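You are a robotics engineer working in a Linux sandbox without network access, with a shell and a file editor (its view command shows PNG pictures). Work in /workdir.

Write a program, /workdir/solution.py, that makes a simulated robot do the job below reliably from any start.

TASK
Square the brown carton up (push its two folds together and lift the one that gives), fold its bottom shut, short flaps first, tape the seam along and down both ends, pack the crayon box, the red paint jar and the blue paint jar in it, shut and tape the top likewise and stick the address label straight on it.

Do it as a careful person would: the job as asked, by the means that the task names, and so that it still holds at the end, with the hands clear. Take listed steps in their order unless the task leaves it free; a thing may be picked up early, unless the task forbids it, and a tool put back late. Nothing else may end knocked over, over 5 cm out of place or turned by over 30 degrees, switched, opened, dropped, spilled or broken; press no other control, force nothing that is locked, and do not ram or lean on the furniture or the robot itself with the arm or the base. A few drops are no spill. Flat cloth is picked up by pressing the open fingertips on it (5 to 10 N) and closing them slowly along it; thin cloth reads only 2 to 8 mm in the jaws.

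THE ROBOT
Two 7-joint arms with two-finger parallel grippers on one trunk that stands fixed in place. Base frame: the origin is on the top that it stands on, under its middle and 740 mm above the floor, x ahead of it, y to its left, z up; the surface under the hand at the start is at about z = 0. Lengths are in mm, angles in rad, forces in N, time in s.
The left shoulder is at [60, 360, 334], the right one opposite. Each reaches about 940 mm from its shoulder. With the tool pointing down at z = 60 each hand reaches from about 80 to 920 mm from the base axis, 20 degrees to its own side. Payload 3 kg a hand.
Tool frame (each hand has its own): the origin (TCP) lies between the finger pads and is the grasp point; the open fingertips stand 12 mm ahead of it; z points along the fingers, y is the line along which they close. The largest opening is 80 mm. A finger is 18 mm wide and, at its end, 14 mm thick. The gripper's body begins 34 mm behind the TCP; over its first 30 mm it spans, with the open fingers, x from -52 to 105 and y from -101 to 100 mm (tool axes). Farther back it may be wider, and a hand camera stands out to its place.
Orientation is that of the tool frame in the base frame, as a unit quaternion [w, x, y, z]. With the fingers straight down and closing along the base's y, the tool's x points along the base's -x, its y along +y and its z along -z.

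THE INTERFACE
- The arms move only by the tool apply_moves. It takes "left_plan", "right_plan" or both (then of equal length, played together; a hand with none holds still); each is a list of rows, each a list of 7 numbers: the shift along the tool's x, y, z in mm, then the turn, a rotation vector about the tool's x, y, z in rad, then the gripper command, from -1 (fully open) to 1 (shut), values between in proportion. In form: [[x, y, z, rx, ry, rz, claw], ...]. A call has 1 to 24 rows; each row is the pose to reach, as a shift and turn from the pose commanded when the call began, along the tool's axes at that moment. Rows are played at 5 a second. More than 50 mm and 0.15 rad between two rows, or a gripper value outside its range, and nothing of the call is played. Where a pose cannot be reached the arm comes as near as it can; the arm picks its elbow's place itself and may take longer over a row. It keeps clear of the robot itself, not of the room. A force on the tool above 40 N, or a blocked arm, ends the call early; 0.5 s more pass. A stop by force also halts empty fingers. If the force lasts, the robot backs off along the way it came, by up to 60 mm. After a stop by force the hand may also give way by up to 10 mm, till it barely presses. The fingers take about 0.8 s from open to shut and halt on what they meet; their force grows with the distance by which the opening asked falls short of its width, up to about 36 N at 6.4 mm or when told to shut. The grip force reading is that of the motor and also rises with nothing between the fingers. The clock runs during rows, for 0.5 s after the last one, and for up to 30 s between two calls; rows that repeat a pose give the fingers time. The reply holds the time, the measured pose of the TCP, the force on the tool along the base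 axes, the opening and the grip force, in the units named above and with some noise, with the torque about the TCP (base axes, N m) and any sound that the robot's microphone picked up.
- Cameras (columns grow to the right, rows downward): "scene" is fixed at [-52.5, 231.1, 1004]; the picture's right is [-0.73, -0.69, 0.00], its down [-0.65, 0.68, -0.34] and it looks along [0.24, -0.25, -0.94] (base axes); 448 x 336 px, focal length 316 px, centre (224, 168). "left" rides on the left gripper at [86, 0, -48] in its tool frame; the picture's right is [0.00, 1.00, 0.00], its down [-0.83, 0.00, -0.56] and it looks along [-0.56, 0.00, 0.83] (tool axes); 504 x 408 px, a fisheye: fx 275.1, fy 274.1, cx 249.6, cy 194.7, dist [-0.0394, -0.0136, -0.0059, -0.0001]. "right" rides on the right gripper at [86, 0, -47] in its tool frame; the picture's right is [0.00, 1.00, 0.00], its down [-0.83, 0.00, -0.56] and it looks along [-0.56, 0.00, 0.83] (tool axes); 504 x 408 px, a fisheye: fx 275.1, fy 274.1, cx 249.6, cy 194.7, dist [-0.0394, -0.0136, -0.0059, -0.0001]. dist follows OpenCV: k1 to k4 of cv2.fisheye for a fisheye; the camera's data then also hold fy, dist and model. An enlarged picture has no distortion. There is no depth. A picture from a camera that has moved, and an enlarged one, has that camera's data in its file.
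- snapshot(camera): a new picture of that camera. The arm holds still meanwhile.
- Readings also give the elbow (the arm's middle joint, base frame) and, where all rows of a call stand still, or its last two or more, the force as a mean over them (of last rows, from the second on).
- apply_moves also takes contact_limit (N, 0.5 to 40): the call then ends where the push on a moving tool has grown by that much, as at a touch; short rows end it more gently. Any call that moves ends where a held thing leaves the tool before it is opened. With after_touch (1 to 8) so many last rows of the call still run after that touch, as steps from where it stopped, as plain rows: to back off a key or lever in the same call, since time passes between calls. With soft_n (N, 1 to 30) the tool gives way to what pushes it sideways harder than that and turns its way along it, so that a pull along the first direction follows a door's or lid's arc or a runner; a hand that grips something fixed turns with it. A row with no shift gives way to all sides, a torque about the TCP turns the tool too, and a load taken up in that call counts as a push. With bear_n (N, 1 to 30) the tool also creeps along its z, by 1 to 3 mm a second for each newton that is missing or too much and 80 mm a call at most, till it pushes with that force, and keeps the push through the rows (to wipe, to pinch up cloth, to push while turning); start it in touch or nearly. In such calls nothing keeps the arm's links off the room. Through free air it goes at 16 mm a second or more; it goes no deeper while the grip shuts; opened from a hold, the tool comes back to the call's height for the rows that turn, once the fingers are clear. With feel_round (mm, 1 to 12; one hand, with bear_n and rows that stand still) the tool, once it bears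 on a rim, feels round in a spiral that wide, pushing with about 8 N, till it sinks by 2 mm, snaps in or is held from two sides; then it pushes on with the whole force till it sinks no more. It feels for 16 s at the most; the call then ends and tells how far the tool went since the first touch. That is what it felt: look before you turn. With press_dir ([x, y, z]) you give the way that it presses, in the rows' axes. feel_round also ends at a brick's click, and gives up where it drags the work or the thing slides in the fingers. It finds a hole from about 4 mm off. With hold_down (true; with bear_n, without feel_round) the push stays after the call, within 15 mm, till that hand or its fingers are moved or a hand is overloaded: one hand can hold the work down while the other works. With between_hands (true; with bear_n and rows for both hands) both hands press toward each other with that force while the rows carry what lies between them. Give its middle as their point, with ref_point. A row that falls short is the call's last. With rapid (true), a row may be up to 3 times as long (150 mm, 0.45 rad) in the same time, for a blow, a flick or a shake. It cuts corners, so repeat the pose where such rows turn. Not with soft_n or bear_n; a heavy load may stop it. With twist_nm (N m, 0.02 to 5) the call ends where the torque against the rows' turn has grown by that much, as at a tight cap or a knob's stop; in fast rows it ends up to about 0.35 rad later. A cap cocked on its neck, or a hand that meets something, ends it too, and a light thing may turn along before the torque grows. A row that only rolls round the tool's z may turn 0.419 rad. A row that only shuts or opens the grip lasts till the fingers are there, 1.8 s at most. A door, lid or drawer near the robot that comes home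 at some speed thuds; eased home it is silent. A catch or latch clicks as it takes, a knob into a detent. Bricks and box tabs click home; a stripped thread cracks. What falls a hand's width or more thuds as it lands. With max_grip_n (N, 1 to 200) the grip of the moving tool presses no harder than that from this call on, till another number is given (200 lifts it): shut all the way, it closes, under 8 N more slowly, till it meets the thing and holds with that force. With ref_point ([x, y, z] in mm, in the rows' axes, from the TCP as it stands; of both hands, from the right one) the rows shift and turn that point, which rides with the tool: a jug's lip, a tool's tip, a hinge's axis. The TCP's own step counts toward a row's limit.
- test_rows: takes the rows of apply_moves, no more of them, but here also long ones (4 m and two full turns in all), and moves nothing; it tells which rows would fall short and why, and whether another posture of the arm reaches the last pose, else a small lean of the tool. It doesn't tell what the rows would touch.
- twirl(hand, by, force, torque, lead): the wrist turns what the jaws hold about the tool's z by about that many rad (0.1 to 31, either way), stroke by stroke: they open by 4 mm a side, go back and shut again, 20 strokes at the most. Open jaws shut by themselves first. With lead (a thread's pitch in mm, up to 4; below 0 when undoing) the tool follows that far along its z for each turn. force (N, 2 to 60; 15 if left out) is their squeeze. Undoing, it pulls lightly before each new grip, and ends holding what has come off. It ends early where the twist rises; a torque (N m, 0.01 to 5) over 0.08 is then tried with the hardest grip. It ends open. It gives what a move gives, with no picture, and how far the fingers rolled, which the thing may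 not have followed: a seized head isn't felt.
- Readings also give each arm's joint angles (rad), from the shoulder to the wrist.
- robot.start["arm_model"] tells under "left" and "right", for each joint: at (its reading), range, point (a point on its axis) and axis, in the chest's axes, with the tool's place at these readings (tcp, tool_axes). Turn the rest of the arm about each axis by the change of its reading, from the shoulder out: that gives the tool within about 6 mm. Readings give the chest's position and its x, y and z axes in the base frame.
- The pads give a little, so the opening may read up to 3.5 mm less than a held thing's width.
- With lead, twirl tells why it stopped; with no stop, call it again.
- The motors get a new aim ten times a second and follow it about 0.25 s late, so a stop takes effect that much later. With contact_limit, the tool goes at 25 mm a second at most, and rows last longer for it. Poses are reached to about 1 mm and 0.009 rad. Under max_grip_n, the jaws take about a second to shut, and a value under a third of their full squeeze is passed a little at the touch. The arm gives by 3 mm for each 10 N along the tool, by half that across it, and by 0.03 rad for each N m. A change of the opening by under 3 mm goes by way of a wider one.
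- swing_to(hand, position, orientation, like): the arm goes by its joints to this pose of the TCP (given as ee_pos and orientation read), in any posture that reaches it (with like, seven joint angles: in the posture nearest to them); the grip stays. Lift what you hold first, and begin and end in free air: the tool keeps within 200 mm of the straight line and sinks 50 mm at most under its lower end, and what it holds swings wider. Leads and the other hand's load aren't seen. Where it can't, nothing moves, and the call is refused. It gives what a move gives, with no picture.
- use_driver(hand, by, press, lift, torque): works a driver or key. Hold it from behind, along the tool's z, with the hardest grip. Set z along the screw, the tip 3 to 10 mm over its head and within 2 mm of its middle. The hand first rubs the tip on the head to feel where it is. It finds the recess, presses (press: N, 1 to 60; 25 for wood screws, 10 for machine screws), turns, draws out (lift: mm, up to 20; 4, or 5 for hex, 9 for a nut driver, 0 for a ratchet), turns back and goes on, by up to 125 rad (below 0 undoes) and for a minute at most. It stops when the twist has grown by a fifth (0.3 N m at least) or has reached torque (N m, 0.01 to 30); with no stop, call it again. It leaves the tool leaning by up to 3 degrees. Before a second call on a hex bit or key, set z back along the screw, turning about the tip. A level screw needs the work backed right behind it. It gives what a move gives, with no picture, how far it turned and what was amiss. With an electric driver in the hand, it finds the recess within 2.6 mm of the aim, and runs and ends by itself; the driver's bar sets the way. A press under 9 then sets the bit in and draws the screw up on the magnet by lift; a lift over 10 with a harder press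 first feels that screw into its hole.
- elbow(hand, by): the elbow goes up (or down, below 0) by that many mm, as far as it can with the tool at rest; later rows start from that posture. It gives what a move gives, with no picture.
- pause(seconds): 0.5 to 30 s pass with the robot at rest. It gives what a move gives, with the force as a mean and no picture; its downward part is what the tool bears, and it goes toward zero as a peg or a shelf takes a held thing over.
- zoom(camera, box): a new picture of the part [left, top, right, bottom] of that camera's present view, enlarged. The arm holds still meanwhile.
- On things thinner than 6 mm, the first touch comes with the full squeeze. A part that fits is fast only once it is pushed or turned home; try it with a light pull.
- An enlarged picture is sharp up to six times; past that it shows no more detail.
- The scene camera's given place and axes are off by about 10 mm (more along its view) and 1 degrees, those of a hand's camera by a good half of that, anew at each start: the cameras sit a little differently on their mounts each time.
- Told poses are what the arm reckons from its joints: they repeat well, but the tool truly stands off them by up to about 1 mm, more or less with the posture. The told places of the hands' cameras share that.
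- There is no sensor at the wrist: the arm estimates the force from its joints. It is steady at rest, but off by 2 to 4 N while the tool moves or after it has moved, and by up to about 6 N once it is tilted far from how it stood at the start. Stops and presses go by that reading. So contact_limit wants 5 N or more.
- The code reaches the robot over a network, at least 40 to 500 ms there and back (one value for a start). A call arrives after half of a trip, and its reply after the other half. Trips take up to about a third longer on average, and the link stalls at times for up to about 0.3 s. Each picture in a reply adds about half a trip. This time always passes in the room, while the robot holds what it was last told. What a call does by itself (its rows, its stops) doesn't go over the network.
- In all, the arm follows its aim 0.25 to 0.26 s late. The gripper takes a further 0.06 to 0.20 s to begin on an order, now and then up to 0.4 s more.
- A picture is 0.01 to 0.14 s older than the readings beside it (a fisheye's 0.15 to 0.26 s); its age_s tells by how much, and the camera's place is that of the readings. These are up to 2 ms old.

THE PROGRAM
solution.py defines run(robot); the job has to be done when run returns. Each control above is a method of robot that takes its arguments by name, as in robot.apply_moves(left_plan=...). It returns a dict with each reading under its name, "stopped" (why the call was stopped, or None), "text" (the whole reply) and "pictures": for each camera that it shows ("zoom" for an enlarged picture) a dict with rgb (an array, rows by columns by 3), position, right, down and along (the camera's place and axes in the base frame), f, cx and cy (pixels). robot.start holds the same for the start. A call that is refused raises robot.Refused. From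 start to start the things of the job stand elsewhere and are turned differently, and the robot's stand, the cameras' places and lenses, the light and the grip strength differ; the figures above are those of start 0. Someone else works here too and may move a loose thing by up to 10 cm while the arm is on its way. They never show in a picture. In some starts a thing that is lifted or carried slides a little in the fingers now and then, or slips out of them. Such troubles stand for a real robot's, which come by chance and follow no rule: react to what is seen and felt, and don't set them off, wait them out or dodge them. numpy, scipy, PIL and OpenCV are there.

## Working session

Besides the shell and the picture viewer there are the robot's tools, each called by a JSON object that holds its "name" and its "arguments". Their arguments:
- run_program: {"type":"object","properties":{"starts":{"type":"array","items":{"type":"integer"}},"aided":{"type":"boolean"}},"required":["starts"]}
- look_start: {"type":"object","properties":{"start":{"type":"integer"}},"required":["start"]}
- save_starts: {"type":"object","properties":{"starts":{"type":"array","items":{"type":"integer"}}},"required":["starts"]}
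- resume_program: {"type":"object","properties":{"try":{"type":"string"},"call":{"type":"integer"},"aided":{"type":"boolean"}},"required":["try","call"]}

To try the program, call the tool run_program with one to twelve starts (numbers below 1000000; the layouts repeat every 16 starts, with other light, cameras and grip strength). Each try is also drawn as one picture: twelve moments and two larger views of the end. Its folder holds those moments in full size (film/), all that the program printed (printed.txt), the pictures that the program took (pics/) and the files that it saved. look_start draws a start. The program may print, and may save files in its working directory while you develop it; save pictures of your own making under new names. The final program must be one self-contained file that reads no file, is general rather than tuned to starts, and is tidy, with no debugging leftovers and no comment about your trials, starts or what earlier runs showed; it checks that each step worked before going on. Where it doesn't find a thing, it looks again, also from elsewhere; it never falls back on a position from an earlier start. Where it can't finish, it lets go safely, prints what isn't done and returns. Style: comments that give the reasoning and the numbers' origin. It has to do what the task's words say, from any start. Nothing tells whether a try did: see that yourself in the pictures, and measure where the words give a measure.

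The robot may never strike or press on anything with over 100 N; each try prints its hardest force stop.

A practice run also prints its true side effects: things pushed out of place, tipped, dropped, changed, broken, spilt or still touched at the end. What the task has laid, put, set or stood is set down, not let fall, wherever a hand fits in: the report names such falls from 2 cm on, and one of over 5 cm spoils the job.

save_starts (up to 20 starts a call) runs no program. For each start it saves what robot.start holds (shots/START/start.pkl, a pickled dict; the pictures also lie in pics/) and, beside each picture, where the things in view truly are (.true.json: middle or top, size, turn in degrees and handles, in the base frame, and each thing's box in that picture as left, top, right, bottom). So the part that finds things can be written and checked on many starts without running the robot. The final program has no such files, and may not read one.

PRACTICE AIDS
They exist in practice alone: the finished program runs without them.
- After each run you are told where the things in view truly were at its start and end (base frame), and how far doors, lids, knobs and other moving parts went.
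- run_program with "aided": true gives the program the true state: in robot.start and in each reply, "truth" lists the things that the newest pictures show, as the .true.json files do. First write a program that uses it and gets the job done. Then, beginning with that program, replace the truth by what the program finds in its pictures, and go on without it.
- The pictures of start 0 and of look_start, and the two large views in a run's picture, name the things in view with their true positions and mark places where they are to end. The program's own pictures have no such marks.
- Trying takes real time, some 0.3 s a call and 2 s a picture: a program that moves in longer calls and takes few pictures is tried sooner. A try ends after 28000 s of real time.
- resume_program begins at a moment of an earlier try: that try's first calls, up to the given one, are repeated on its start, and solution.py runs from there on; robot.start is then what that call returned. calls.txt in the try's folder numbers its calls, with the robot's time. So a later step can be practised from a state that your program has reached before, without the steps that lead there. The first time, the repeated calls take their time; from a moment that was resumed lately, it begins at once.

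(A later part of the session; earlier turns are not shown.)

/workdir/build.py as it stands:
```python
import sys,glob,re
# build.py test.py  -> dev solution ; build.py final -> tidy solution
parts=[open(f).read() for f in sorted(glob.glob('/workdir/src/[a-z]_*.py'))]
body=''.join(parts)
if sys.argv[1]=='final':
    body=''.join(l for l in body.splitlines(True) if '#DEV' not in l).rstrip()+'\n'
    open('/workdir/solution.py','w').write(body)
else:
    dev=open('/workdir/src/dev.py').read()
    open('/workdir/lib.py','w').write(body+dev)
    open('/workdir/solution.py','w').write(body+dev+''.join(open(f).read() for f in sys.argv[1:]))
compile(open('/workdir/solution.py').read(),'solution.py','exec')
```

```bash
cd /workdir; cat src/h_tape.py src/i_job.py
```

```text
# ------------------------------------------------------------------ taping

GUN_GRIP = pose((-42, -19, 31), turn(Y, -30 * DEG) @ axes(-Z, x=X))     # next to the gun's centre of mass
GUN_BALLS = np.array([(x, -19, 29, r) for x, r in ((-142, 29), (-110, 20), (-80, 18))]
                     + [(*(vec(*HUB, 28) + 30 * level(k * np.pi / 3)), 34) for k in range(6)]
                     + [(105, -30, 28, 28), (137, -45, 15, 19), (137, -45, 40, 19)])
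SLID_BALLS = np.vstack([GUN_BALLS + (x, 0, 0, x / 10) for x in (0, 55, 110)])   # anywhere along the handle
HANDLE = 22.0                                   # its width in the jaws
GUN_ASIDE = flat_pose(250, -550, 10 * DEG)      # within easy reach, out of the carton's way

# The roller's way: along the seam and above the top (mm), and how far the gun's nose points down
# (degrees). Tape sticks only where the roller, 11 mm in radius, presses with some 6 N, so the way
# runs as far inside the carton as the arm gives at that force: 6.5 mm on the walls, 3.5 on the
# top. It rounds the corners in the air, where the roller would catch. The gun turns as it goes, so
# that only the roller touches; turned back at the end, its blade meets the wall and cuts.
TO_NEAR_WALL = [(-170, -20, 50), (-120, -34, 50)]
NEAR_WALL = [(-108, -34, 50), (-108, -3, 50)]
NEAR_CORNER = [(-112, 8, 50), (-109, 16, 55), (-99, 17, 72)]
TOP_BEGIN = [(-93, 8, 76), (-68, 8, 85), (-40, 8, 88)]
TOP_REST = [(0, 7, 120), (60, 6, 130), (98, 6, 130), (110, 8, 130), (118, 6, 142), (120, -8, 155)]
FAR_WALL = [(108, -8, 155), (108, -42, 155)]
CUT = [(109, -42, 140), (110, -42, 134), (112, -42, 130), (113, -42, 127), (114, -42, 124), (115, -42, 120)]
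AWAY = [(135, -38, 130), (150, -35, 134)]


def carried(balls, grip):
    """Spheres of a thing's frame, in the frame of the tool that holds it at `grip`."""
    return np.column_stack([at(inv(grip), balls[:, :3]), balls[:, 3]])


def closing_path(camera):
    """From the middle of the top: the open hand comes down astride the two long flaps, which stand
    half open, and shuts as it sinks, so that each finger stays 60 mm from its flap's crease."""
    R = turn(Y, 15 * DEG) @ axes(-Z, x=camera * X)
    path = []
    for a in vec(45, 55, 65, 75, 85, 90) * DEG:
        inward, up = 60 * np.sin(a) - 4 * np.cos(a), 60 * np.cos(a) + 4 * np.sin(a) - 2
        path.append((placed(R, (9 * camera, 0, TIP), (60, 0, up)), 2 * (70 - inward)))
    first, (last, shut) = path[0][0], path[-1]
    return [(moved(first, Z * 90), 80), (first, 80)] + path + [(moved(last, -Z * 6), shut)]


class TapeWork(CartonWork):
    """Tapes the carton's upper seam: the right hand leads the gun, the left holds the carton."""

    def __init__(self, robot):
        super().__init__(robot)
        self.gun, self.gun_home, self.hub_at_grasp = tape_gun(), None, None
        self.tape_heard = None      # of a strip that is laid but not yet looked at

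    def top(self, T=None):
        return (self.carton.T if T is None else T) @ pose(Z * (self.carton.height + SHUT))

    def within_reach(self, T):
        """The pose beside T at which the gun can be held. The middle of the hand, which reaches
        101 mm to either side, must stay 208 mm from the axis of the arm's foot."""
        def shortfall(U):
            return max(0, 208 - norm((at(U @ GUN_GRIP, -65 * Z) - self.arm["right"].chain.shoulder)[:2]))
        return min((T @ pose(Y * side * d) for d in range(0, 25, 4) for side in (-1, 1)), key=shortfall)

    def gun_paths(self, T):
        """Near the arm's foot the hand has to come in from farther out."""
        G = self.within_reach(T) @ GUN_GRIP
        return [[moved(G, d), moved(G, Z * 45), G] for d in ((60, -60, 100), (100, -30, 100), (30, -100, 100))]

    def hub_in_hand(self):
        """How far the held gun's hub is seen off its place; infinite if it is nowhere near."""
        arm, view = self.arm["right"], self.view("right")
        view.robot = []
        hub = Thing("hub", [RED], [Post(HUB, 36, 53.9, 54.1)], T=arm.T @ inv(GUN_GRIP))
        for plane in ([0, 1, 2], [2, 0, 1]):        # across the view, then along the jaws
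            hub.T, support = fit(hub, [view], [], 10, 0, hub.T[:3, plane])
        log("hub", support, (GUN_GRIP @ inv(arm.T) @ hub.T)[:3, 3]); dev_held(self, "right")  #DEV
        if MOCK: return np.zeros(3)  #DEV
        return (GUN_GRIP @ inv(arm.T) @ hub.T)[:3, 3] if support > 0.25 else np.full(3, np.inf)

    def gun_slide(self):
        return norm(self.hub_in_hand() - self.hub_at_grasp)

    def take_gun(self):
        """If the gun lies too near the arm's foot, the inner finger draws it out as the jaws shut."""
        self.grip("right", 80)
        path = self.reach_for(self.gun, "right", self.gun_paths, least=-8, fingers=False)
        if self.gun_home is None:
            self.gun_home = self.gun.T
        self.move("right", *path[1:], speed=70)
        self.follow(right=[(path[-1], opening) for opening in np.linspace(80, HANDLE, 10)])
        self.gun.T = path[-1] @ inv(GUN_GRIP)
        self.take("right", self.gun, HANDLE, carried(GUN_BALLS, GUN_GRIP))
        self.hub_at_grasp = self.hub_in_hand()
        if norm(self.hub_at_grasp) > 6:
            self.let_go("right", 46, self.gun.T)
            raise Failed("the tape gun does not sit right in the jaws")
        self.move("right", *path[1::-1], speed=70)

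    def put_gun(self, place):
        if not self.arm["right"].held:
            self.take_gun()
        elif self.gun_slide() > 10:
            self.arm["right"].load = carried(SLID_BALLS, GUN_GRIP)
        paths = self.gun_paths(moved(place, Z * 1.5))       # the gun sags by that much in the grip
        path = paths[self.travel("right", *paths, least=-8, fingers=False, load=NO_LOAD)]
        if not self.follow(right=path[1:2], speed=70):
            self.follow(right=path[2:], speed=40, contact_limit=15)
        self.let_go("right", 46, self.within_reach(place))
        self.move("right", *path[1::-1])
        self.find(self.gun, ["right"])

    def return_gun(self):
        self.put_gun(self.gun_home)
        off, askew = gap(self.gun.T, self.gun_home)
        if off > 36 or askew > 15 * DEG:
            raise Failed("the tape gun does not lie where it was found")

    def lay_tape(self):
        """Lay one strip; tells whether it was heard to unroll on the near wall, the top and the far wall."""
        arm, roller = self.arm["right"], at(inv(GUN_GRIP), ROLLER)

        def poses(way, offset=(0, 0, 0)):
            return [self.top() @ placed(turn(Y, a * DEG) @ axes(Y, x=X), ROLLER, vec(s, 0, z) + offset) @ GUN_GRIP
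                    for s, z, a in way]

        def check_grip(slack):
            if self.gun_slide() > slack:
                self.follow(right=[arm.aim @ inv(GUN_GRIP) @ pose(-X * 60) @ GUN_GRIP], speed=50)
                raise Failed("the tape gun slid in the fingers")

        def press(way, inward, depth):
            """Begin a way, and give the offset to it at which the arm gives by `depth`. A weak grip
            gives as well: the handle pries the jaws open, by 1 mm for some 5 mm at the roller."""
            offset = np.zeros(3)
            for _ in range(3):
                self.move("right", *poses(way[:1], offset), speed=30)
                give = (at(arm.aim, roller) - at(arm.T, roller)) @ self.carton.T[:3, :3] @ inward
                missing = depth - give - 5 * max(0, arm.width - unloaded)
                log("press", way[0], offset, missing, arm.force @ self.carton.T[:3, :3], arm.width)  #DEV
                if MOCK: return offset  #DEV
                if abs(missing) < 1.4:
                    break
                offset = offset + inward * np.clip(0.8 * missing, -4, 2.5)
            return offset

        def roll(way, offset):
            self.heard = []
            self.move("right", *poses(way, offset), speed=40)
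            check_grip(12)
            log("rolled", way[-1], at(inv(self.top()) @ arm.T, roller), arm.force @ self.carton.T[:3, :3], self.heard)  #DEV
            if MOCK: return True  #DEV
            return "rip" in self.heard

        def closing(T):
            return [[(self.top(T) @ P, opening) for P, opening in closing_path(camera)] for camera in (1, -1)]

        def at_edge(lean):
            edge = self.top() @ placed(down(-np.pi / 2, lean * DEG), (9, 0, TIP), (55, -65, 0))
            return [moved(edge, Z * 30), moved(edge, -Z * 7.5)]     # 17 N, or the gun turns the carton

        first, second = TO_NEAR_WALL + NEAR_WALL + NEAR_CORNER + TOP_BEGIN, TOP_REST + FAR_WALL + CUT + AWAY
        beside = {"skip": [self.carton], "other": False, "least": -6}
        self.park("left")
        if arm.held:
            self.put_gun(GUN_ASIDE)     # to take it anew after a mishap
        self.take_gun()
        self.grip("left", 80)
        self.travel("right", poses(first + second), **beside)
        holding = self.reach_for(self.carton, "left", closing, extra=[self.swept("right", poses(first))], **beside)
        self.move("left", *holding[:2], speed=90)
        self.move("left", *holding[2:], speed=40)
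        log("holding", self.arm["left"].force)  #DEV
        unloaded = arm.width
        for P in poses(TO_NEAR_WALL):
            self.move("right", P, speed=70)
            check_grip(5)
        sound = [roll(NEAR_WALL + NEAR_CORNER, press(NEAR_WALL, X, 6.5))]
        offset = press(TOP_BEGIN, -Z, 3.5)
        if not roll(TOP_BEGIN, offset):
            raise Failed("the tape did not unroll")
        # This much tape holds the flaps, so the left hand can clear the seam and hold the top's edge.
        self.carton.reshape(long=90)
        edges = [at_edge(lean) for lean in (40, 37, 33)]
        beside.update(extra=[self.swept("right", poses(second))], least=-40)    # a begun strip must be ended
        ways = self.choices("left", edges, **beside)
        holding = edges[ways[0].number if ways else -1]
        self.move("left", moved(self.arm["left"].aim, Z * 30), (holding[0], 70))
        self.travel("left", holding, **beside)
        self.move("left", holding[1], speed=30)
        log("holding", self.arm["left"].force)  #DEV
        sound.append(roll(TOP_REST, offset))
        offset = press(FAR_WALL, -X, 6.5)
        sound.append(roll(FAR_WALL, offset))
        self.heard = []
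        for P in poses(CUT, offset):
            if "snap" not in self.heard:
                self.move("right", P, speed=30)
        self.move("right", *poses(AWAY), speed=70)
        self.move("left", holding[0])
        self.park("left")
        log("sound", sound)  #DEV
        return sound

    def tape_shows(self):
        """Whether orange tape is seen on the near wall, all along the top and on the far wall: each
        hand looks at its own end, and compares the middle of the seam with the bare card beside it."""
        views = [view for hand, end in END.items()
                 for view in self.look(hand, at(self.top(), (end * 230, 30, 190)), at(self.top(), (end * 70, 0, 0)))]
        if len(views) < 2 or not self.spot(self.carton, views, (30, 12), (130, 45)):
            return [False] * 3

        def taped(view, T, along):
            tint = view.colour(grid(T, along, vec(-48, -42, -12, 0, 12, 42, 48)), view.logarithms()) @ ORANGE
            log("tape", 1, (tint[2:5].mean(0) - np.median(tint[[0, 1, 5, 6]], 0)).round(1).tolist())  #DEV
            if MOCK: return True  #DEV
            return np.mean(tint[2:5].mean(0) - np.median(tint[[0, 1, 5, 6]], 0) > 0.25) > 0.8

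        ends = list(zip(views, END.values()))
        far, near = (taped(view, self.top() @ pose(end * HALF_LONG * X, turn(Y, np.pi / 2)), np.arange(8, 37, 4))
                     for view, end in ends)
        return [near, all(taped(view, self.top(), end * np.arange(0, 97, 4)) for view, end in ends), far]

    def tape(self):
        """Glare can hide tape from the camera, and a short stretch may unroll without a sound, so
        each stretch has to be either seen or heard."""
        self.tape_heard = self.tape_heard or self.lay_tape()
        self.put_gun(GUN_ASIDE)
        heard, self.tape_heard = self.tape_heard, None
        if not np.logical_or(heard, self.tape_shows()).all():
            raise Failed("the tape did not stick all along the seam")

# ------------------------------------------------------------------ packing, the label, and the whole job

# Where the cameras first look from, at what, and how they are turned. The views overlap and are
# turned differently, as calibrate needs.
STATIONS = {"left": [((380, 230, 360), (300, 150, 0), 90), ((330, 120, 420), (380, -40, 0), 200),
                     ((280, 20, 380), (240, 0, 0), 150), ((295, 210, 345), (150, 140, 0), 60)],
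            "right": [((300, -250, 400), (180, -260, 0), 90), ((320, -430, 420), (380, -330, 0), 20),
                      ((330, -560, 380), (200, -500, 0), 120), ((380, -600, 380), (330, -560, 0), 170)]}
LEAFLET_ASIDE = flat_pose(515, -835, -90 * DEG)     # the table is bare at its far right
FLOOR = 8.0                                         # of the carton: two layers of card

# How an item is held and stowed. The hand is too long for the carton, so it goes in rolled toward
# one end and leaning over one side, and stands the item on its lower edge. The short flaps will
# sweep through both ends of the carton: the low box may lie there, the jars must keep to the middle.
#   width, height: the item's; pinch: where the fingertips come, in the item's frame;
#   turns: how the hand may stand to it; slot: its middle's pose in the carton just before it is let go.
Stowage = collections.namedtuple("Stowage", "width height pinch turns slot")
BOX_STOWAGE = Stowage(52, 22, (0, 30, 9), (0, 180), pose((-35, 3, 36), turn(Y, 22 * DEG) @ turn(X, 10 * DEG)))
JAR_STOWAGES = [Stowage(48, 40, (0, 3, 23), range(0, 360, 45),
                        pose((15, 29 * side, 39.5), turn(Z, (90 - 61 * side) * DEG) @ turn(Y, -12 * side * DEG)))
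                for side in (1, -1)]

LABEL_BALLS = np.array([(x, y, -2, 12) for x in (-35, 0, 35) for y in (-22, 0, 22)], float)
PINCH = -33.0       # the fingertips' x on the label: the less of its glue they touch, the better
# Ways of the pinched point, as x and z from the label's middle. When the label is laid, its free
# end meets the carton first; then it bends down flat as the hand sinks.
PEEL = [(-75, 60), (-55, 0), (PINCH, 0), (-31, 15), (-22, 40), (-5, 70), (20, 110)]
LAY = [(-10, 95), (-10, 62), (-20, 50), (-25.5, 40), (-29, 30), (-30.5, 24)]
WITHDRAW = [(-39, 30), (-65, 34), (-105, 70)]


def label_grip(swing):
    """The tool on the label: one finger above, one below, turned by `swing` degrees in its plane."""
    return placed(turn(Z, swing * DEG) @ axes(X, x=Y), (0, 0, TIP), PINCH * X)


def label_tilt(pitch, x=PINCH, z=0.0):
    """The label tipped down by `pitch` degrees about its pinched point, with that point at x, z.
    The wrist can't point level, so the label is always held tipped."""
    return placed(turn(Y, pitch * DEG), PINCH * X, (x, 0, z))


class Job(TapeWork):

    def __init__(self, robot):
        super().__init__(robot)
        self.leaflet, self.board, self.label = leaflet(), goods_board(), label()
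        self.feeder = Thing("label feeder", [], [FEEDER])
        self.items = dict(zip([crayon_box(), jar("red paint jar", RED), jar("blue paint jar", BLUE)],
                              [BOX_STOWAGE] + JAR_STOWAGES))
        self.leaflet_home = None

    def survey(self):
        """Calibrate both hand cameras and find everything, each thing in its part of the table.
        Till then the arms stay above the height of whatever may stand there."""
        self.things = []
        self.unseen = [Block((430, -450, 0), (722, 110, 275)), Block((-100, -700, 0), (722, 400, 130))]
        self.follow(**{h: [moved(arm.aim, Z * max(0, 350 - arm.aim[2, 3]))] for h, arm in self.arm.items()})
        views = {hand: self.calibrate(hand, STATIONS[hand]) for hand in ("right", "left")}

        def locate(thing, hands, x, y, z, yaw, reach, spin):
            thing.T = flat_pose(x, y, yaw * DEG, z)
            if not self.spot(thing, [view for hand in hands for view in views[hand]], (reach, spin)):
                self.search(thing, hands, reach + 60, min(spin + 30, 90))
            self.things.append(thing)

        locate(self.leaflet, ["right", "left"], 510, -165, 0, -90, 150, 30)
        locate(self.carton, ["right", "left"], 150, -200, 0, -90, 180, 50)
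        locate(self.gun, ["right"], 170, -540, 0, 10, 160, 60)
        locate(self.label, ["left"], 30, 160, 75, 0, 110, 50)
        for item in self.items:
            locate(item, ["left"], 310, 120, BOARD_TOP, 0, 230, 90)
        locate(self.board, ["left"], *np.mean([item.T[:2, 3] for item in self.items], 0), 0, 0, 80, 90)
        self.feeder.T = self.label.T
        self.things.append(self.feeder)
        self.unseen = []
        self.park("left")

    # -------------------------------------------------------------- the leaflet

    def move_leaflet(self, goal):
        """Pinch the leaflet's upper edge and carry it just above the table, a little nearer to the wall
        so as to pass the carton. The hand first stops in front of that edge, to see the face."""
        def way_in(camera):
            edge, R = LEAFLET_FACE @ pose((0, 1, 293)), turn(Y, -35 * camera * DEG) @ axes(-Z, x=camera * X)
            return [edge @ pose(R=turn(X, a * DEG) @ R) @ pose(-Z * d) for a, d in ((45, 110), (12, 45), (0, 0))]

        def lane(T, way):
            return [T @ P for P in way] + [moved(T @ way[-1], vec(x, 0, 4)) for x in (0, 20)]

        def paths(T):
            return [lane(T, way_in(camera)) + lane(goal, way_in(camera))[::-1] for camera in (1, -1)]

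        self.grip("right", 50)
        path = self.reach_for(self.leaflet, "right", paths, least=-8)
        if self.leaflet_home is None:
            self.leaflet_home = self.leaflet.T
        self.move("right", *path[1:3], speed=90)
        self.take("right", self.leaflet, 3.5)
        self.follow(right=path[3:-2])
        short = self.arm["right"].aim @ inv(path[-3])       # of the goal, if the arm was stopped
        self.let_go("right", 50, short @ goal)
        self.move("right", *[short @ P for P in path[-2:]])
        self.find(self.leaflet, ["right"])
        off, askew = gap(self.leaflet.T, goal)
        if off > 25 or askew > 12 * DEG:
            raise Failed("the leaflet did not stay where it was put")

    def return_leaflet(self):
        self.park("left")
        self.move_leaflet(self.leaflet_home)

    def clear_place(self):
        """Take the carton toward the robot, off the leaflet's place."""
        home = leaflet()
        home.T = self.leaflet_home
        self.things.append(home)
        places = [min((flat_pose(x, y, a * DEG) for x in range(340, 229, -10)), key=lambda T: self.crowding([T]))
                  for y in (-130, -160, -100, -190, -70) for a in (100, 115)]
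        places = [T for T in places if home.distance(at(T @ inv(self.carton.T), self.carton.edges(12)[0])).min() > 10]
        self.things.remove(home)
        self.carry(self.best_place(places, self.carton.marked, lambda T: [(self.carton.T, T)]))

    # -------------------------------------------------------------- packing

    def at_carton(self, thing):
        """Whether the thing lies in or on the carton."""
        return (np.abs(at(inv(self.carton.T), thing.T[:3, 3])[:2]) < (HALF_LONG - 20, HALF_WIDE - 20)).all()

    def pack(self, item):
        how = self.items[item]
        grip = placed(turn(X, 22 * DEG) @ axes(-Z, x=Y), (0, 0, TIP), how.pinch)
        balls = np.array([(0, y, 26, 26) for y in (-how.pinch[1], how.pinch[1])], float)

        def stowing(T):
            end = T @ how.slot @ pose(-Z * how.height / 2) @ grip
            return [[moved(end, Z * 150), moved(end, Z * 60), end]]

        def picking(T):
            grips = [T @ pose(R=turn(Z, a * DEG)) @ grip for a in how.turns]
            return [[moved(G, Z * 90), G, moved(G, Z * 70)] + stowing(self.carton.T)[0] for G in grips]

        if self.arm["left"].held:
            self.travel("left", *stowing(self.carton.T), skip=[self.carton], least=-8)
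        elif not self.at_carton(item):
            self.grip("left", 72)
            path = self.reach_for(item, "left", picking, skip=[item, self.board, self.carton], least=-3)
            self.move("left", *path[:2], speed=80)
            self.take("left", item, how.width, carried(balls, grip))
            self.move("left", path[2], speed=100)
            self.move("left", moved(between(path[2], path[3], 0.4), Z * 0.6 * (path[3] - path[2])[2, 3]), path[3])
        if self.arm["left"].held:
            if not self.find(self.carton, ["left"]):
                self.travel("left", *stowing(self.carton.T), skip=[self.carton], least=-8)
            dev_held(self, "left")  #DEV
            above, inside, end = stowing(self.carton.T)[0]
            self.move("left", above, inside)
            self.touch("left", -Z * 66, speed=20)
            resting = self.carton.T @ how.slot
            self.let_go("left", how.width + 8, flat_pose(*resting[:2, 3], yaw_of(resting), FLOOR))
            self.move("left", self.arm["left"].aim @ pose(-Z * 15), above, speed=80)   # out from under a lid's rim
            self.find(item, ["left"])
        log("item at", at(inv(self.carton.T), item.T[:3, 3]))  #DEV
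        if not self.at_carton(item):
            raise Failed(f"the {item.name} is not in the carton")
        self.things.remove(item)

    # -------------------------------------------------------------- the label

    def label_place(self):
        """On the long flap nearer to the robot, along the seam."""
        return self.top() @ flat_pose(0, HALF_WIDE / 2, np.pi)

    def over_label(self, x, z, y=0):
        """The right tool, with the edge of its fingertips at this point of the label's place."""
        return self.label_place() @ placed(down(0, 25 * DEG), (9, 0, TIP), (x, y, z))

    def peel_label(self):
        """Pinch the end that overhangs the feeder, and draw it up and over."""
        holds = list(itertools.product((38, 44), (25, 10, -10)))

        def paths(T):
            return [[T @ label_tilt(pitch, *p) @ label_grip(swing) for p in PEEL] for pitch, swing in holds]

        self.grip("left", 24)
        self.park("right")
        path = self.reach_for(self.label, "left", paths, skip=[self.label, self.feeder])
        grip = label_grip(holds[np.argmin([gap(other[0], path[0])[1] for other in paths(self.label.T)])][1])
        self.move("left", *path[:3], speed=50)
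        self.follow(left=[(moved(path[2], Z * 3), 0)], speed=5, dwell=5)    # the end bends up in the jaws
        for T in path[3:]:      # a call for each, since the robot may stop as the label settles in the jaws
            self.follow(left=[T], speed=40)
        self.take("left", self.label, 0.3, carried(LABEL_BALLS, grip))
        self.arm["left"].held_at = grip

    def lay_label(self):
        """The left hand lays the label down, and lets go while the right one holds it there."""
        arm = self.arm["left"]

        def poses(steps):
            return [self.label_place() @ label_tilt(45, *p) @ arm.held_at for p in steps]

        self.travel("left", poses([(-60, 130)] + LAY), load=NO_LOAD, least=-5, fingers=False)
        self.grip("right", 80)
        self.reach_for(self.carton, "right", lambda T: [[self.over_label(*p) for p in ((105, 170), (30, 30), (30, 0))]],
                       least=-5)
        self.move("left", *poses(LAY[:1]))
        # The right camera faces the label, and sees whether it has turned in the jaws.
        view, hanging = self.view("right"), label()
        view.robot, hanging.T = [], arm.T @ inv(arm.held_at) @ label_tilt(4)    # it droops that much
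        seen, support = fit(hanging, [view], [], 10, 15 * DEG, hanging.T[:3, :3])
        log("hanging", support, (inv(hanging.T) @ seen)[:3, 3], yaw_of(inv(hanging.T) @ seen) / DEG); dev_dump("hang", (hanging, view, seen))  #DEV
        if support > 0.4:
            arm.held_at = about(PINCH * X, Z, -yaw_of(inv(hanging.T) @ seen)) @ arm.held_at
        for T in poses(LAY):
            self.follow(left=[T], speed=30)
        self.move("right", (self.over_label(90, 80), 24), self.over_label(30, 30), self.over_label(30, 6), speed=80)
        self.follow(right=[self.over_label(30, -3)], speed=20)
        self.let_go("left", 12, self.label_place())
        self.things.remove(self.label)
        self.move("left", *poses(WITHDRAW[:2]), speed=20)
        self.move("left", *poses(WITHDRAW[2:]))
        self.move("right", self.over_label(30, 15))

    def place_label(self):
        if self.at_carton(self.label):
            return
        if not self.arm["left"].held:
            self.peel_label()
        self.lay_label()

    def press_label(self):
        """Press the label on all over, and see that it lies straight."""
        self.park("left")
        self.grip("right", 24)
        for x in (38, 12, -14, -40):
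            self.move("right", *[self.over_label(x, z, y) for y in (-8, 8) for z in (8, 2, -3, 8)], speed=50)
        self.move("right", (self.over_label(50, 80), 80))
        if not self.spot(self.label, [self.view("right")], (30, 20)):
            raise Failed("the label is not seen on the carton")
        log("label", gap(self.label.T, self.label_place())[0], gap(self.label.T, self.label_place())[1] / DEG)  #DEV
        if gap(self.label.T, self.label_place())[1] > 6 * DEG:
            raise Failed("the label sticks askew")

    # -------------------------------------------------------------- the order of the work

    def stages(self):
        """What there is to do, as steps of a name, an action and its arguments. Within a stage, each
        step needs the ones before it; the later stages need only the first."""
        return [[("find the things", self.survey),
                 ("move the leaflet aside", self.move_leaflet, LEAFLET_ASIDE),
                 ("square the carton", self.square),
                 ("stand it bottom up", self.stand_bottom_up),
                 ("fold the bottom shut", self.shut_flaps, 156, 3),
                 ("tape the bottom", self.tape),
                 ("turn the carton over", self.turn_over),
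                 ("spread the top flaps", self.spread_flaps),
                 *[(f"pack the {item.name}", self.pack, item) for item in self.items],
                 ("fold the top shut", self.shut_flaps, 160, 15),
                 ("bring the carton to the taping place", self.bring_to_taping),
                 ("tape the top", self.tape)],
                [("put the tape gun back", self.return_gun)],
                [("lay the label on", self.place_label),
                 ("press the label on", self.press_label)],
                [("take the carton off the leaflet's place", self.clear_place),
                 ("put the leaflet back", self.return_leaflet)]]

    def steps(self): return [step for stage in self.stages() for step in stage]  #DEV
    def work(self, steps):
        """Do the steps in turn till one fails for good; gives those that are left undone."""
        for number, (name, *action) in enumerate(steps):
            try:
                dev_step(self, name)  #DEV
                self.insist(*action)
            except Exception as why:    # whatever it is, the hands must still let go safely
                if not isinstance(why, Failed): log("CRASH", traceback.format_exc()[-700:])  #DEV
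                print(f"Could not {name}: {why}.")
                self.clear_hands()
                return steps[number:]
        return []

    def set_down(self, hand):
        """Lower what the hand holds till it rests, over bare table if it can get there, and let go."""
        arm = self.arm[hand]
        lying = arm.held.T @ arm.held_at
        spots = [pose((x, y, lying[2, 3] - arm.held.T[2, 3]), lying[:3, :3])
                 for x in (300, 420, 540) for y in END[hand] * vec(60, 200, 480)]
        with contextlib.suppress(Failed):
            self.travel(hand, *[[moved(T, Z * 100), moved(T, Z * 30)] for T in spots])
        self.touch(hand, -Z * arm.aim[2, 3], speed=25)
        self.let_go(hand, 80, arm.T @ inv(arm.held_at))

    def clear_hands(self):
        for hand, arm in self.arm.items():
            with contextlib.suppress(Failed):
                if arm.held:
                    self.set_down(hand)
                self.rise(hand)
                self.park(hand)


def run(robot):
    job = Job(robot)
    sealing, *finishing = job.stages()
    undone = job.work(sealing)
    sealed = not undone
    for steps in finishing:
        undone += job.work(steps) if sealed else steps
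    job.clear_hands()
    print(f"Not done: {'; '.join(step[0] for step in undone)}." if undone else "The carton is packed, taped and labelled.")
```

```bash
cd /workdir; sed -n 108,118p src/b_kin.py; sed -n 1,95p src/c_motion.py; cat src/e_things.py src/f_eyes.py; cat t/full.py
```

```text
            Q, error = self.solve(np.clip(np.vstack([new + idle, new - idle]), self.low, self.high), T, 6)

    def balls(self, Q, on_tool):
        """Centres (n,m,3) and radii of the links' spheres, followed by those on the tool."""
        R, t = self.links(Q)
        Rt, pt = self.tools(R, t)
        arm = (R[:, self.link] @ self.centre[..., None])[..., 0] + t[:, self.link]
        hand = on_tool[:, :3] @ Rt.transpose(0, 2, 1) + pt[:, None]
        return np.concatenate([arm, hand], 1), np.concatenate([self.radius, on_tool[:, 3]])


HAND_BALLS = hand_balls()
NO_LOAD = np.zeros((0, 4))
TIP = 12.4      # from the TCP to the fingertips
Way = collections.namedtuple("Way", "track margin merit number")


class Arm:
    """What is known of one arm: its latest readings and the pose and opening last ordered."""

    def __init__(self, name, start):
        chest = pose(start["chest position"], np.array(start["chest axes"]).T)
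        self.name, self.chain = name, Chain(start["arm_model"][name], chest)
        self.read(start)
        self.aim, self.opening = self.T.copy(), min(self.width, 80.0)
        self.held, self.held_at = None, None    # a thing, and the tool's pose in that thing's frame
        self.load = NO_LOAD                     # the same thing as spheres in the tool frame

    def read(self, reply):
        def get(key):
            return np.array(reply[f"{self.name}_{key}"], float)
        self.T = pose(get("ee_pos"), Rotation.from_quat(np.roll(get("orientation"), -1)).as_matrix())
        self.q, self.force, self.moment = get("joint angles"), get("ft_force"), get("moment")
        self.width = float(get("grip_width"))

    def on_tool(self, opening=None, fingers=True, load=None):
        """Spheres that ride on the tool. A finger is 14 mm thick at its end and 26 at its root."""
        half = (self.opening if opening is None else opening) / 2
        tips = [(0, s * (half + y), z, r) for s in (-1, 1)
                for y, z, r in ((7, 3, 10), (10, -12, 11), (17, -27, 13))]
        return np.vstack([HAND_BALLS] + [tips] * fingers + [self.load if load is None else load])

    def as_obstacle(self, track=None):
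        """The room that the arm takes now, or all along a track of postures."""
        centres, radii = self.chain.balls(self.q if track is None else track, self.on_tool(self.width))
        return Balls(centres.reshape(-1, 3), np.tile(radii, len(centres)))


def poses_of(path):
    return [step[0] if isinstance(step, tuple) else step for step in path]


class Motion:
    """Moves both arms among the known obstacles."""

    def __init__(self, robot):
        self.robot = robot
        self.arm = {hand: Arm(hand, robot.start) for hand in OTHER}
        self.heard = []
        self.random = np.random.default_rng(0)
        self.things, self.unseen, self.fallen = [], [], None
        # Where the arms may not go: the wall behind the table, the wall to its right, the shelf
        # over it, and the unseen room above and behind the robot.
        far = 3000
        self.room = [Block((735, -far, 0), (far, far, far)), Block((-far, -far, 0), (far, -1070, far)),
                     Block((450, -far, 712), (far, far, far)), Block((-far, -far, 980), (far, far, far)),
                     Block((-far, -far, 0), (-400, far, far))]
        # The robot's own fixed parts: the camera mast (it leans back by 1 in 4), its foot and
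        # bracket, and the arms' feet with the room that the robot keeps round them.
        heights = np.arange(100, 1150, 35.0)
        mast = np.column_stack([np.maximum(25 - heights / 4, -165), 0 * heights, heights])
        self.frame = [Balls(mast, np.where(heights > 850, 100.0, 24.0)), Post((0, 0), 50, 0, 90),
                      Block((-150, -32, 75), (72, 32, 112))]
        for arm in self.arm.values():
            foot = arm.chain.shoulder * (1, 1, 0)
            self.frame += [Post(foot, 92, 0, 240), Block((-155, -95, 0), (-35, 95, 90), pose(foot))]

    # -------------------------------------------------------------- planning

    def clearance(self, hand, Q, skip=(), extra=(), other=True, **tool):
        """Least distance (mm) of each posture from the table, the robot and the things."""
        arm = self.arm[hand]
        P, r = arm.chain.balls(Q, arm.on_tool(**tool))
        near_shoulder, beyond_elbow = 8, 17     # counts of Chain's spheres, from the foot out
        own = norm(P[:, beyond_elbow:, None] - P[:, None, :near_shoulder])
        least = (own - r[beyond_elbow:, None] - r[:near_shoulder]).min((1, 2))
        P, r = P[:, near_shoulder - 2:], r[near_shoulder - 2:]
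        shapes = self.frame + self.room + self.unseen + list(extra) + [self.arm[OTHER[hand]].as_obstacle()] * other
        shapes += [thing for thing in self.things if thing not in skip]
        free = P[..., 2]
        for shape in shapes:
            free = np.minimum(free, shape.distance(P))
        return np.minimum(least, (free - r).min(1))

    def ways_along(self, hand, path, **how):
        """Ways for the arm to follow a path of tool poses: their joint tracks, margins and merits.
        A margin is the least clearance in mm, and no more than 100 mm for each radian left to a
        joint's stop. Tracks of low agility have little merit: the real arm strays from them."""
        arm = self.arm[hand]
        chain = arm.chain
        seeds = np.vstack([arm.q, self.random.uniform(chain.low, chain.high, (100, 7))])
        tracks = chain.all_postures(path[0], seeds)[:, None]
        for T in densify(path, 30, 0.15)[1:]:
            if len(tracks):
                Q, error = chain.solve(tracks[:, -1], T, 5)
                smooth = (error < 0.5) & (np.abs(Q - tracks[:, -1]).max(1) < 0.55)
# ------------------------------------------------------------------ the things of the job
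# Their sizes were measured in pictures. A tint weighs the logarithms of red, green and blue;
# with weights that sum to 0, shadows and wood grain drop out, and as only its step across an
# outline counts, so does a colour cast. Each is divided by about half of that step.

BROWN = vec(1, -0.6, -0.4) / 0.07
ORANGE = vec(1, 0, -1) / 0.3
RED = vec(1, -1.5, 0.5) / 0.3
BLUE = vec(-1, 0, 1) / 0.5
YELLOW = vec(-0.5, 1.5, -1) / 0.35
WHITE = vec(-1, 0, 1) / 0.15
BRIGHT = vec(0, 0, 1) / 0.3
BLACK = vec(-1, 0, 0) / 0.5
# Card in a glare is no browner than the table, only redder; against its own inside it differs in light.
CARD = [BROWN, 6 * RED, 0.7 * BRIGHT, -0.7 * BRIGHT]

HALF_LONG, HALF_WIDE, FLAP = 104.0, 74.0, 71.0      # the carton outside, and a flap's length
HINGE = {"short": vec(102, 0, 44), "long": vec(72, 0, 48)}      # from the middle of the walls
SHUT, ON_FLAPS = 50.0, 119.0        # from there to a shut end, and to the tips of open flaps
BOARD_TOP = 6.0
HUB, ROLLER = vec(37, 8), vec(141.5, -50.5, 28)     # the middles of the tape gun's roll and roller
LEAFLET_FACE = pose((0, -96.5, 0), turn(X, -29.3 * DEG))


class Carton(Thing):
    """Its frame lies on the table under its middle, x along the long walls. Its shape is told by
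    quarters:     by how many quarter turns about x the end that is being worked on is off upright;
    walls:        the angle between the walls, which hinge at their inner faces (200 by 140 mm);
    short, long:  the angles of that end's flaps, in degrees from open (0) toward shut (90);
    lower:        the same for the flaps of the other end."""

    def __init__(self, **shape):
        super().__init__("carton", CARD, [], enough=0.65)
        self.shape = {"quarters": 0, "walls": 90, "short": 0, "long": 0, "lower": 0}
        self.reshape(**shape)

    def reshape(self, **changes):
        self.shape = shape = {**self.shape, **changes}
        across = 70 * level(shape["walls"] * DEG)
        self.height = across[1] + 4 if shape["quarters"] else SHUT if shape["lower"] else ON_FLAPS
        middle = pose(Z * self.height, turn(X, shape["quarters"] * np.pi / 2))
        walls = (("short", 70, flat_pose(100, 0, (shape["walls"] - 90) * DEG)),
                 ("long", 100, flat_pose(*across[:2], np.pi / 2)))
        self.marked = []
        for (kind, half, wall), side in itertools.product(walls, (0, np.pi)):
            sheet, up = middle @ flat_pose(0, 0, side) @ wall @ pose(2 * X), HINGE[kind][2]
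            self.marked.append(Block((-2, -half, -up), (2, half, up), sheet))
            for end, angle in ((np.pi, shape["lower"]), (0, shape[kind])):
                flap = sheet @ pose(R=turn(X, end)) @ pose(Z * up, turn(Y, -angle * DEG))
                self.marked.append(Block((-2, 2 - half, 0), (2, half - 2, FLAP), flap))

    def variant(self, **changes):
        other = copy.copy(self)
        other.reshape(**changes)
        return other


def leaflet():
    """A sheet that leans back (toward y) on two fins."""
    return Thing("leaflet", [WHITE], [Block((-210, 0, 0), (210, 1.5, 304), LEAFLET_FACE)],
                 [Block((-185, -30, 0), (185, 0, 210), pose((0, 96, 0), turn(X, 26 * DEG)))])


def tape_gun():
    """Lying on its side, x toward its nose; the handle and the roll's hub are red. The roller is
    black, and hardly shows where it lies over a dark mark."""
    return Thing("tape gun", [[RED], [RED], [BLACK]],
                 [Block((-153.5, -27, 15), (-25, -7.5, 44)), Post(HUB, 37, 53.5, 54.5), Post(ROLLER, 11.5, 52, 53)],
                 [Post(HUB, 54, 0, 53), Post(ROLLER, 16, 0, 51), Block((60, -55, 0), (135, 0, 51))], enough=0.42)


def label():
    """x runs from the end that is pinched to the other."""
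    return Thing("label", [BRIGHT], [Block((-45, -31, -0.3), (45, 31, 0.3))])


FEEDER = Block((-21, -58, -75), (93, 58, -1))       # under the label, which overhangs it by 24 mm


def goods_board():
    return Thing("goods board", [BROWN], [Block((-85, -80, 0), (85, 80, BOARD_TOP))])


def crayon_box():
    """Nothing else is yellow, and in the dark of the carton only some of its edges show."""
    return Thing("crayon box", [YELLOW], [Block((-26, -47.5, 0), (26, 47.5, 22))], enough=0.4)


def jar(name, tint):
    """Lid and paint have the same tint, but the paint shows only dimly through the glass."""
    return Thing(name, [tint], [Post((0, 0), 24, 31, 40)], [Post((0, 0), 22, 0, 28)])


# ------------------------------------------------------------------ looking

def down(heading, lean=0.0):
    """Axes of a tool that points down, its camera toward the heading and its back leaning that way."""
    return turn(Z, heading) @ turn(Y, lean) @ axes(-Z, x=X)


class Eyes(Motion):
    """Finds things with the hand cameras. The scene camera is left aside: it is too coarse for
    this work, and the arms hide much from it."""

    def __init__(self, robot):
        super().__init__(robot)
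        self.mount = {h: inv(self.arm[h].T) @ View(robot.start["pictures"][h]).told for h in OTHER}
        self.fix = {h: np.eye(4) for h in OTHER}

    def view(self, hand):
        picture = self.robot.snapshot(camera=hand)["pictures"][hand]
        palm = Block((-22, -101, -96), (22, 101, -29), self.arm[hand].T)
        return View(picture, self.fix[hand], self.frame + [arm.as_obstacle() for arm in self.arm.values()] + [palm])

    def look(self, hand, eye, target, turns=range(0, 360, 45)):
        """A view of a point from a place, the picture's right toward any of `turns` (degrees);
        given as a list, which is empty if the camera can't get there."""
        cameras = [pose(eye, axes(vec(*target) - eye, x=level(a * DEG))) for a in turns]
        try:
            self.travel(hand, *[[T @ inv(self.mount[hand])] for T in cameras], least=15)
        except Failed:
            log("no look", hand, vec(*eye))  #DEV
            return []
        self.rest()     # pictures are older than the readings, so the arm must have come to rest
        return [self.view(hand)]

    def calibrate(self, hand, stations):
        """Learn how the hand's camera sits from views of the table; gives these views."""
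        views = [view for eye, target, a in stations for view in self.look(hand, eye, target, [a])]
        if MOCK: return views  #DEV
        middle = np.mean([target for _, target, _ in stations], 0)
        points = grid(pose(middle), np.arange(-250, 300.0), np.arange(-300, 300.0))
        shown = {view: view.sees(points[::5, ::5]).repeat(5, 0).repeat(5, 1) for view in views}
        matches = [(a, b, *table_matches(a, b, points, shown[a], shown[b]))
                   for a, b in itertools.combinations(views, 2)]
        self.fix[hand], agreeing = mount_error(matches, self.random)
        log("calibrated", hand, self.fix[hand][:3, 3], rotvec(self.fix[hand][:3, :3]) / DEG, agreeing, [len(m[2]) for m in matches])  #DEV
        for view in views:
            view.T = view.told @ self.fix[hand]
        return views

    def others(self, thing):
        return [other for other in self.things if other is not thing]

    def match(self, thing, views, reach, spin):
        """The best pose for a thing within `reach` mm and `spin` degrees of its own, and its support."""
        spin *= DEG * (thing.T[2, 2] < 0.9 or any(isinstance(s, Block) for s in thing.marked))  # else it is round
        if MOCK: views = []  #DEV
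        return dev_spot(self, thing, views, reach, spin, *fit(thing, views, self.others(thing), reach, spin))  #DEV
        return fit(thing, views, self.others(thing), reach, spin)

    def spot(self, thing, views, *ranges):
        """Look for a thing in ever wider ranges (reach, spin) till it shows clearly, and update its
        pose. A chance likeness just where the thing was expected is rare, so that counts for more."""
        found = []
        for reach, spin in ranges:
            T, support = self.match(thing, views, reach, spin)
            found.append((support * (4 / 3 if gap(T, thing.T)[0] < 12 else 1), T))
            if found[-1][0] > 0.9:
                break
        support, T = max(found, key=lambda f: f[0])
        if support >= thing.enough:
            thing.T = T
        return support >= thing.enough

    def search(self, thing, hands, reach=200, spin=90):
        """Look for a thing from one side after another."""
        middle, views = thing.middle(), []
        for bearing, hand in itertools.product((150, 210, 90, 270, 0), hands):
            eye = vec(*middle[:2], 330 + middle[2] / 2) + 130 * level(bearing * DEG)
            eye[0] = np.clip(eye[0], 260, 520)      # where the hands have room
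            if self.arm[OTHER[hand]].as_obstacle().distance(eye) < 200:
                self.park(OTHER[hand])
            new = self.look(hand, eye, middle)
            views = views[-1:] + new
            if new and self.spot(thing, views, (reach, spin)):
                return
        raise Failed(f"the {thing.name} was not found")

    def find(self, thing, hands=tuple(OTHER)):
        """Update a thing's pose; tells whether the hands could stay where they were for that."""
        views = [self.view(hand) for hand in hands]
        if self.spot(thing, views, (16, 6), (130, 45)):
            return True
        self.search(thing, hands)
        return False

    def approach(self, thing, paths, **how):
        """Bring one hand or both to the start of their work on a thing. paths(T) gives each hand's
        choice of paths for the thing at T. The thing may be moved while the arms are on their way,
        so it is looked at on arrival. Gives each hand's path, fitted to what was seen."""
        how.setdefault("skip", [thing])
        for _ in range(5):
            planned, choices = thing.T, paths(thing.T)
            if len(choices) == 2:
                chosen = self.travel_both(choices, **how)
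            else:
                chosen = {hand: self.travel(hand, *choices[hand], **how) for hand in choices}
            stayed = self.find(thing, list(chosen))
            off, askew = gap(planned, thing.T)
            if stayed and off < 12 and askew < 5 * DEG:
                return {hand: paths(thing.T)[hand][number] for hand, number in chosen.items()}
        raise Failed(f"the {thing.name} was never where the hands came to it")

    def reach_for(self, thing, hand, paths, **how):
        return self.approach(thing, lambda T: {hand: paths(T)}, **how)[hand]

    def insist(self, action, *arguments, tries=4):
        """Repeat an action that fails. Each action begins from whatever state it finds."""
        for tries_left in reversed(range(tries)):
            try:
                if self.fallen:
                    self.find(self.fallen)
                    self.fallen = None
                return action(*arguments)
            except Failed as why:
                log("FAILED", why, " > ".join(f.name for f in traceback.extract_tb(sys.exc_info()[2])[1:]))  #DEV
                if not tries_left:
                    raise
                print(f"Trying again, as {why}.")
                for hand in ("right", "left"):
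                    self.rise(hand)


_run = run
def run(robot):
    try: _run(Spy(robot)); log('DONE')
    except Exception: log('CRASH', traceback.format_exc()[-900:]); raise
```

```bash
cd /workdir; python3 build.py t/full.py && rm -rf src_062 && cp -r src src_062 && ls runs | tail -3
```

```text
059_start127
060_start123
061_start123
```

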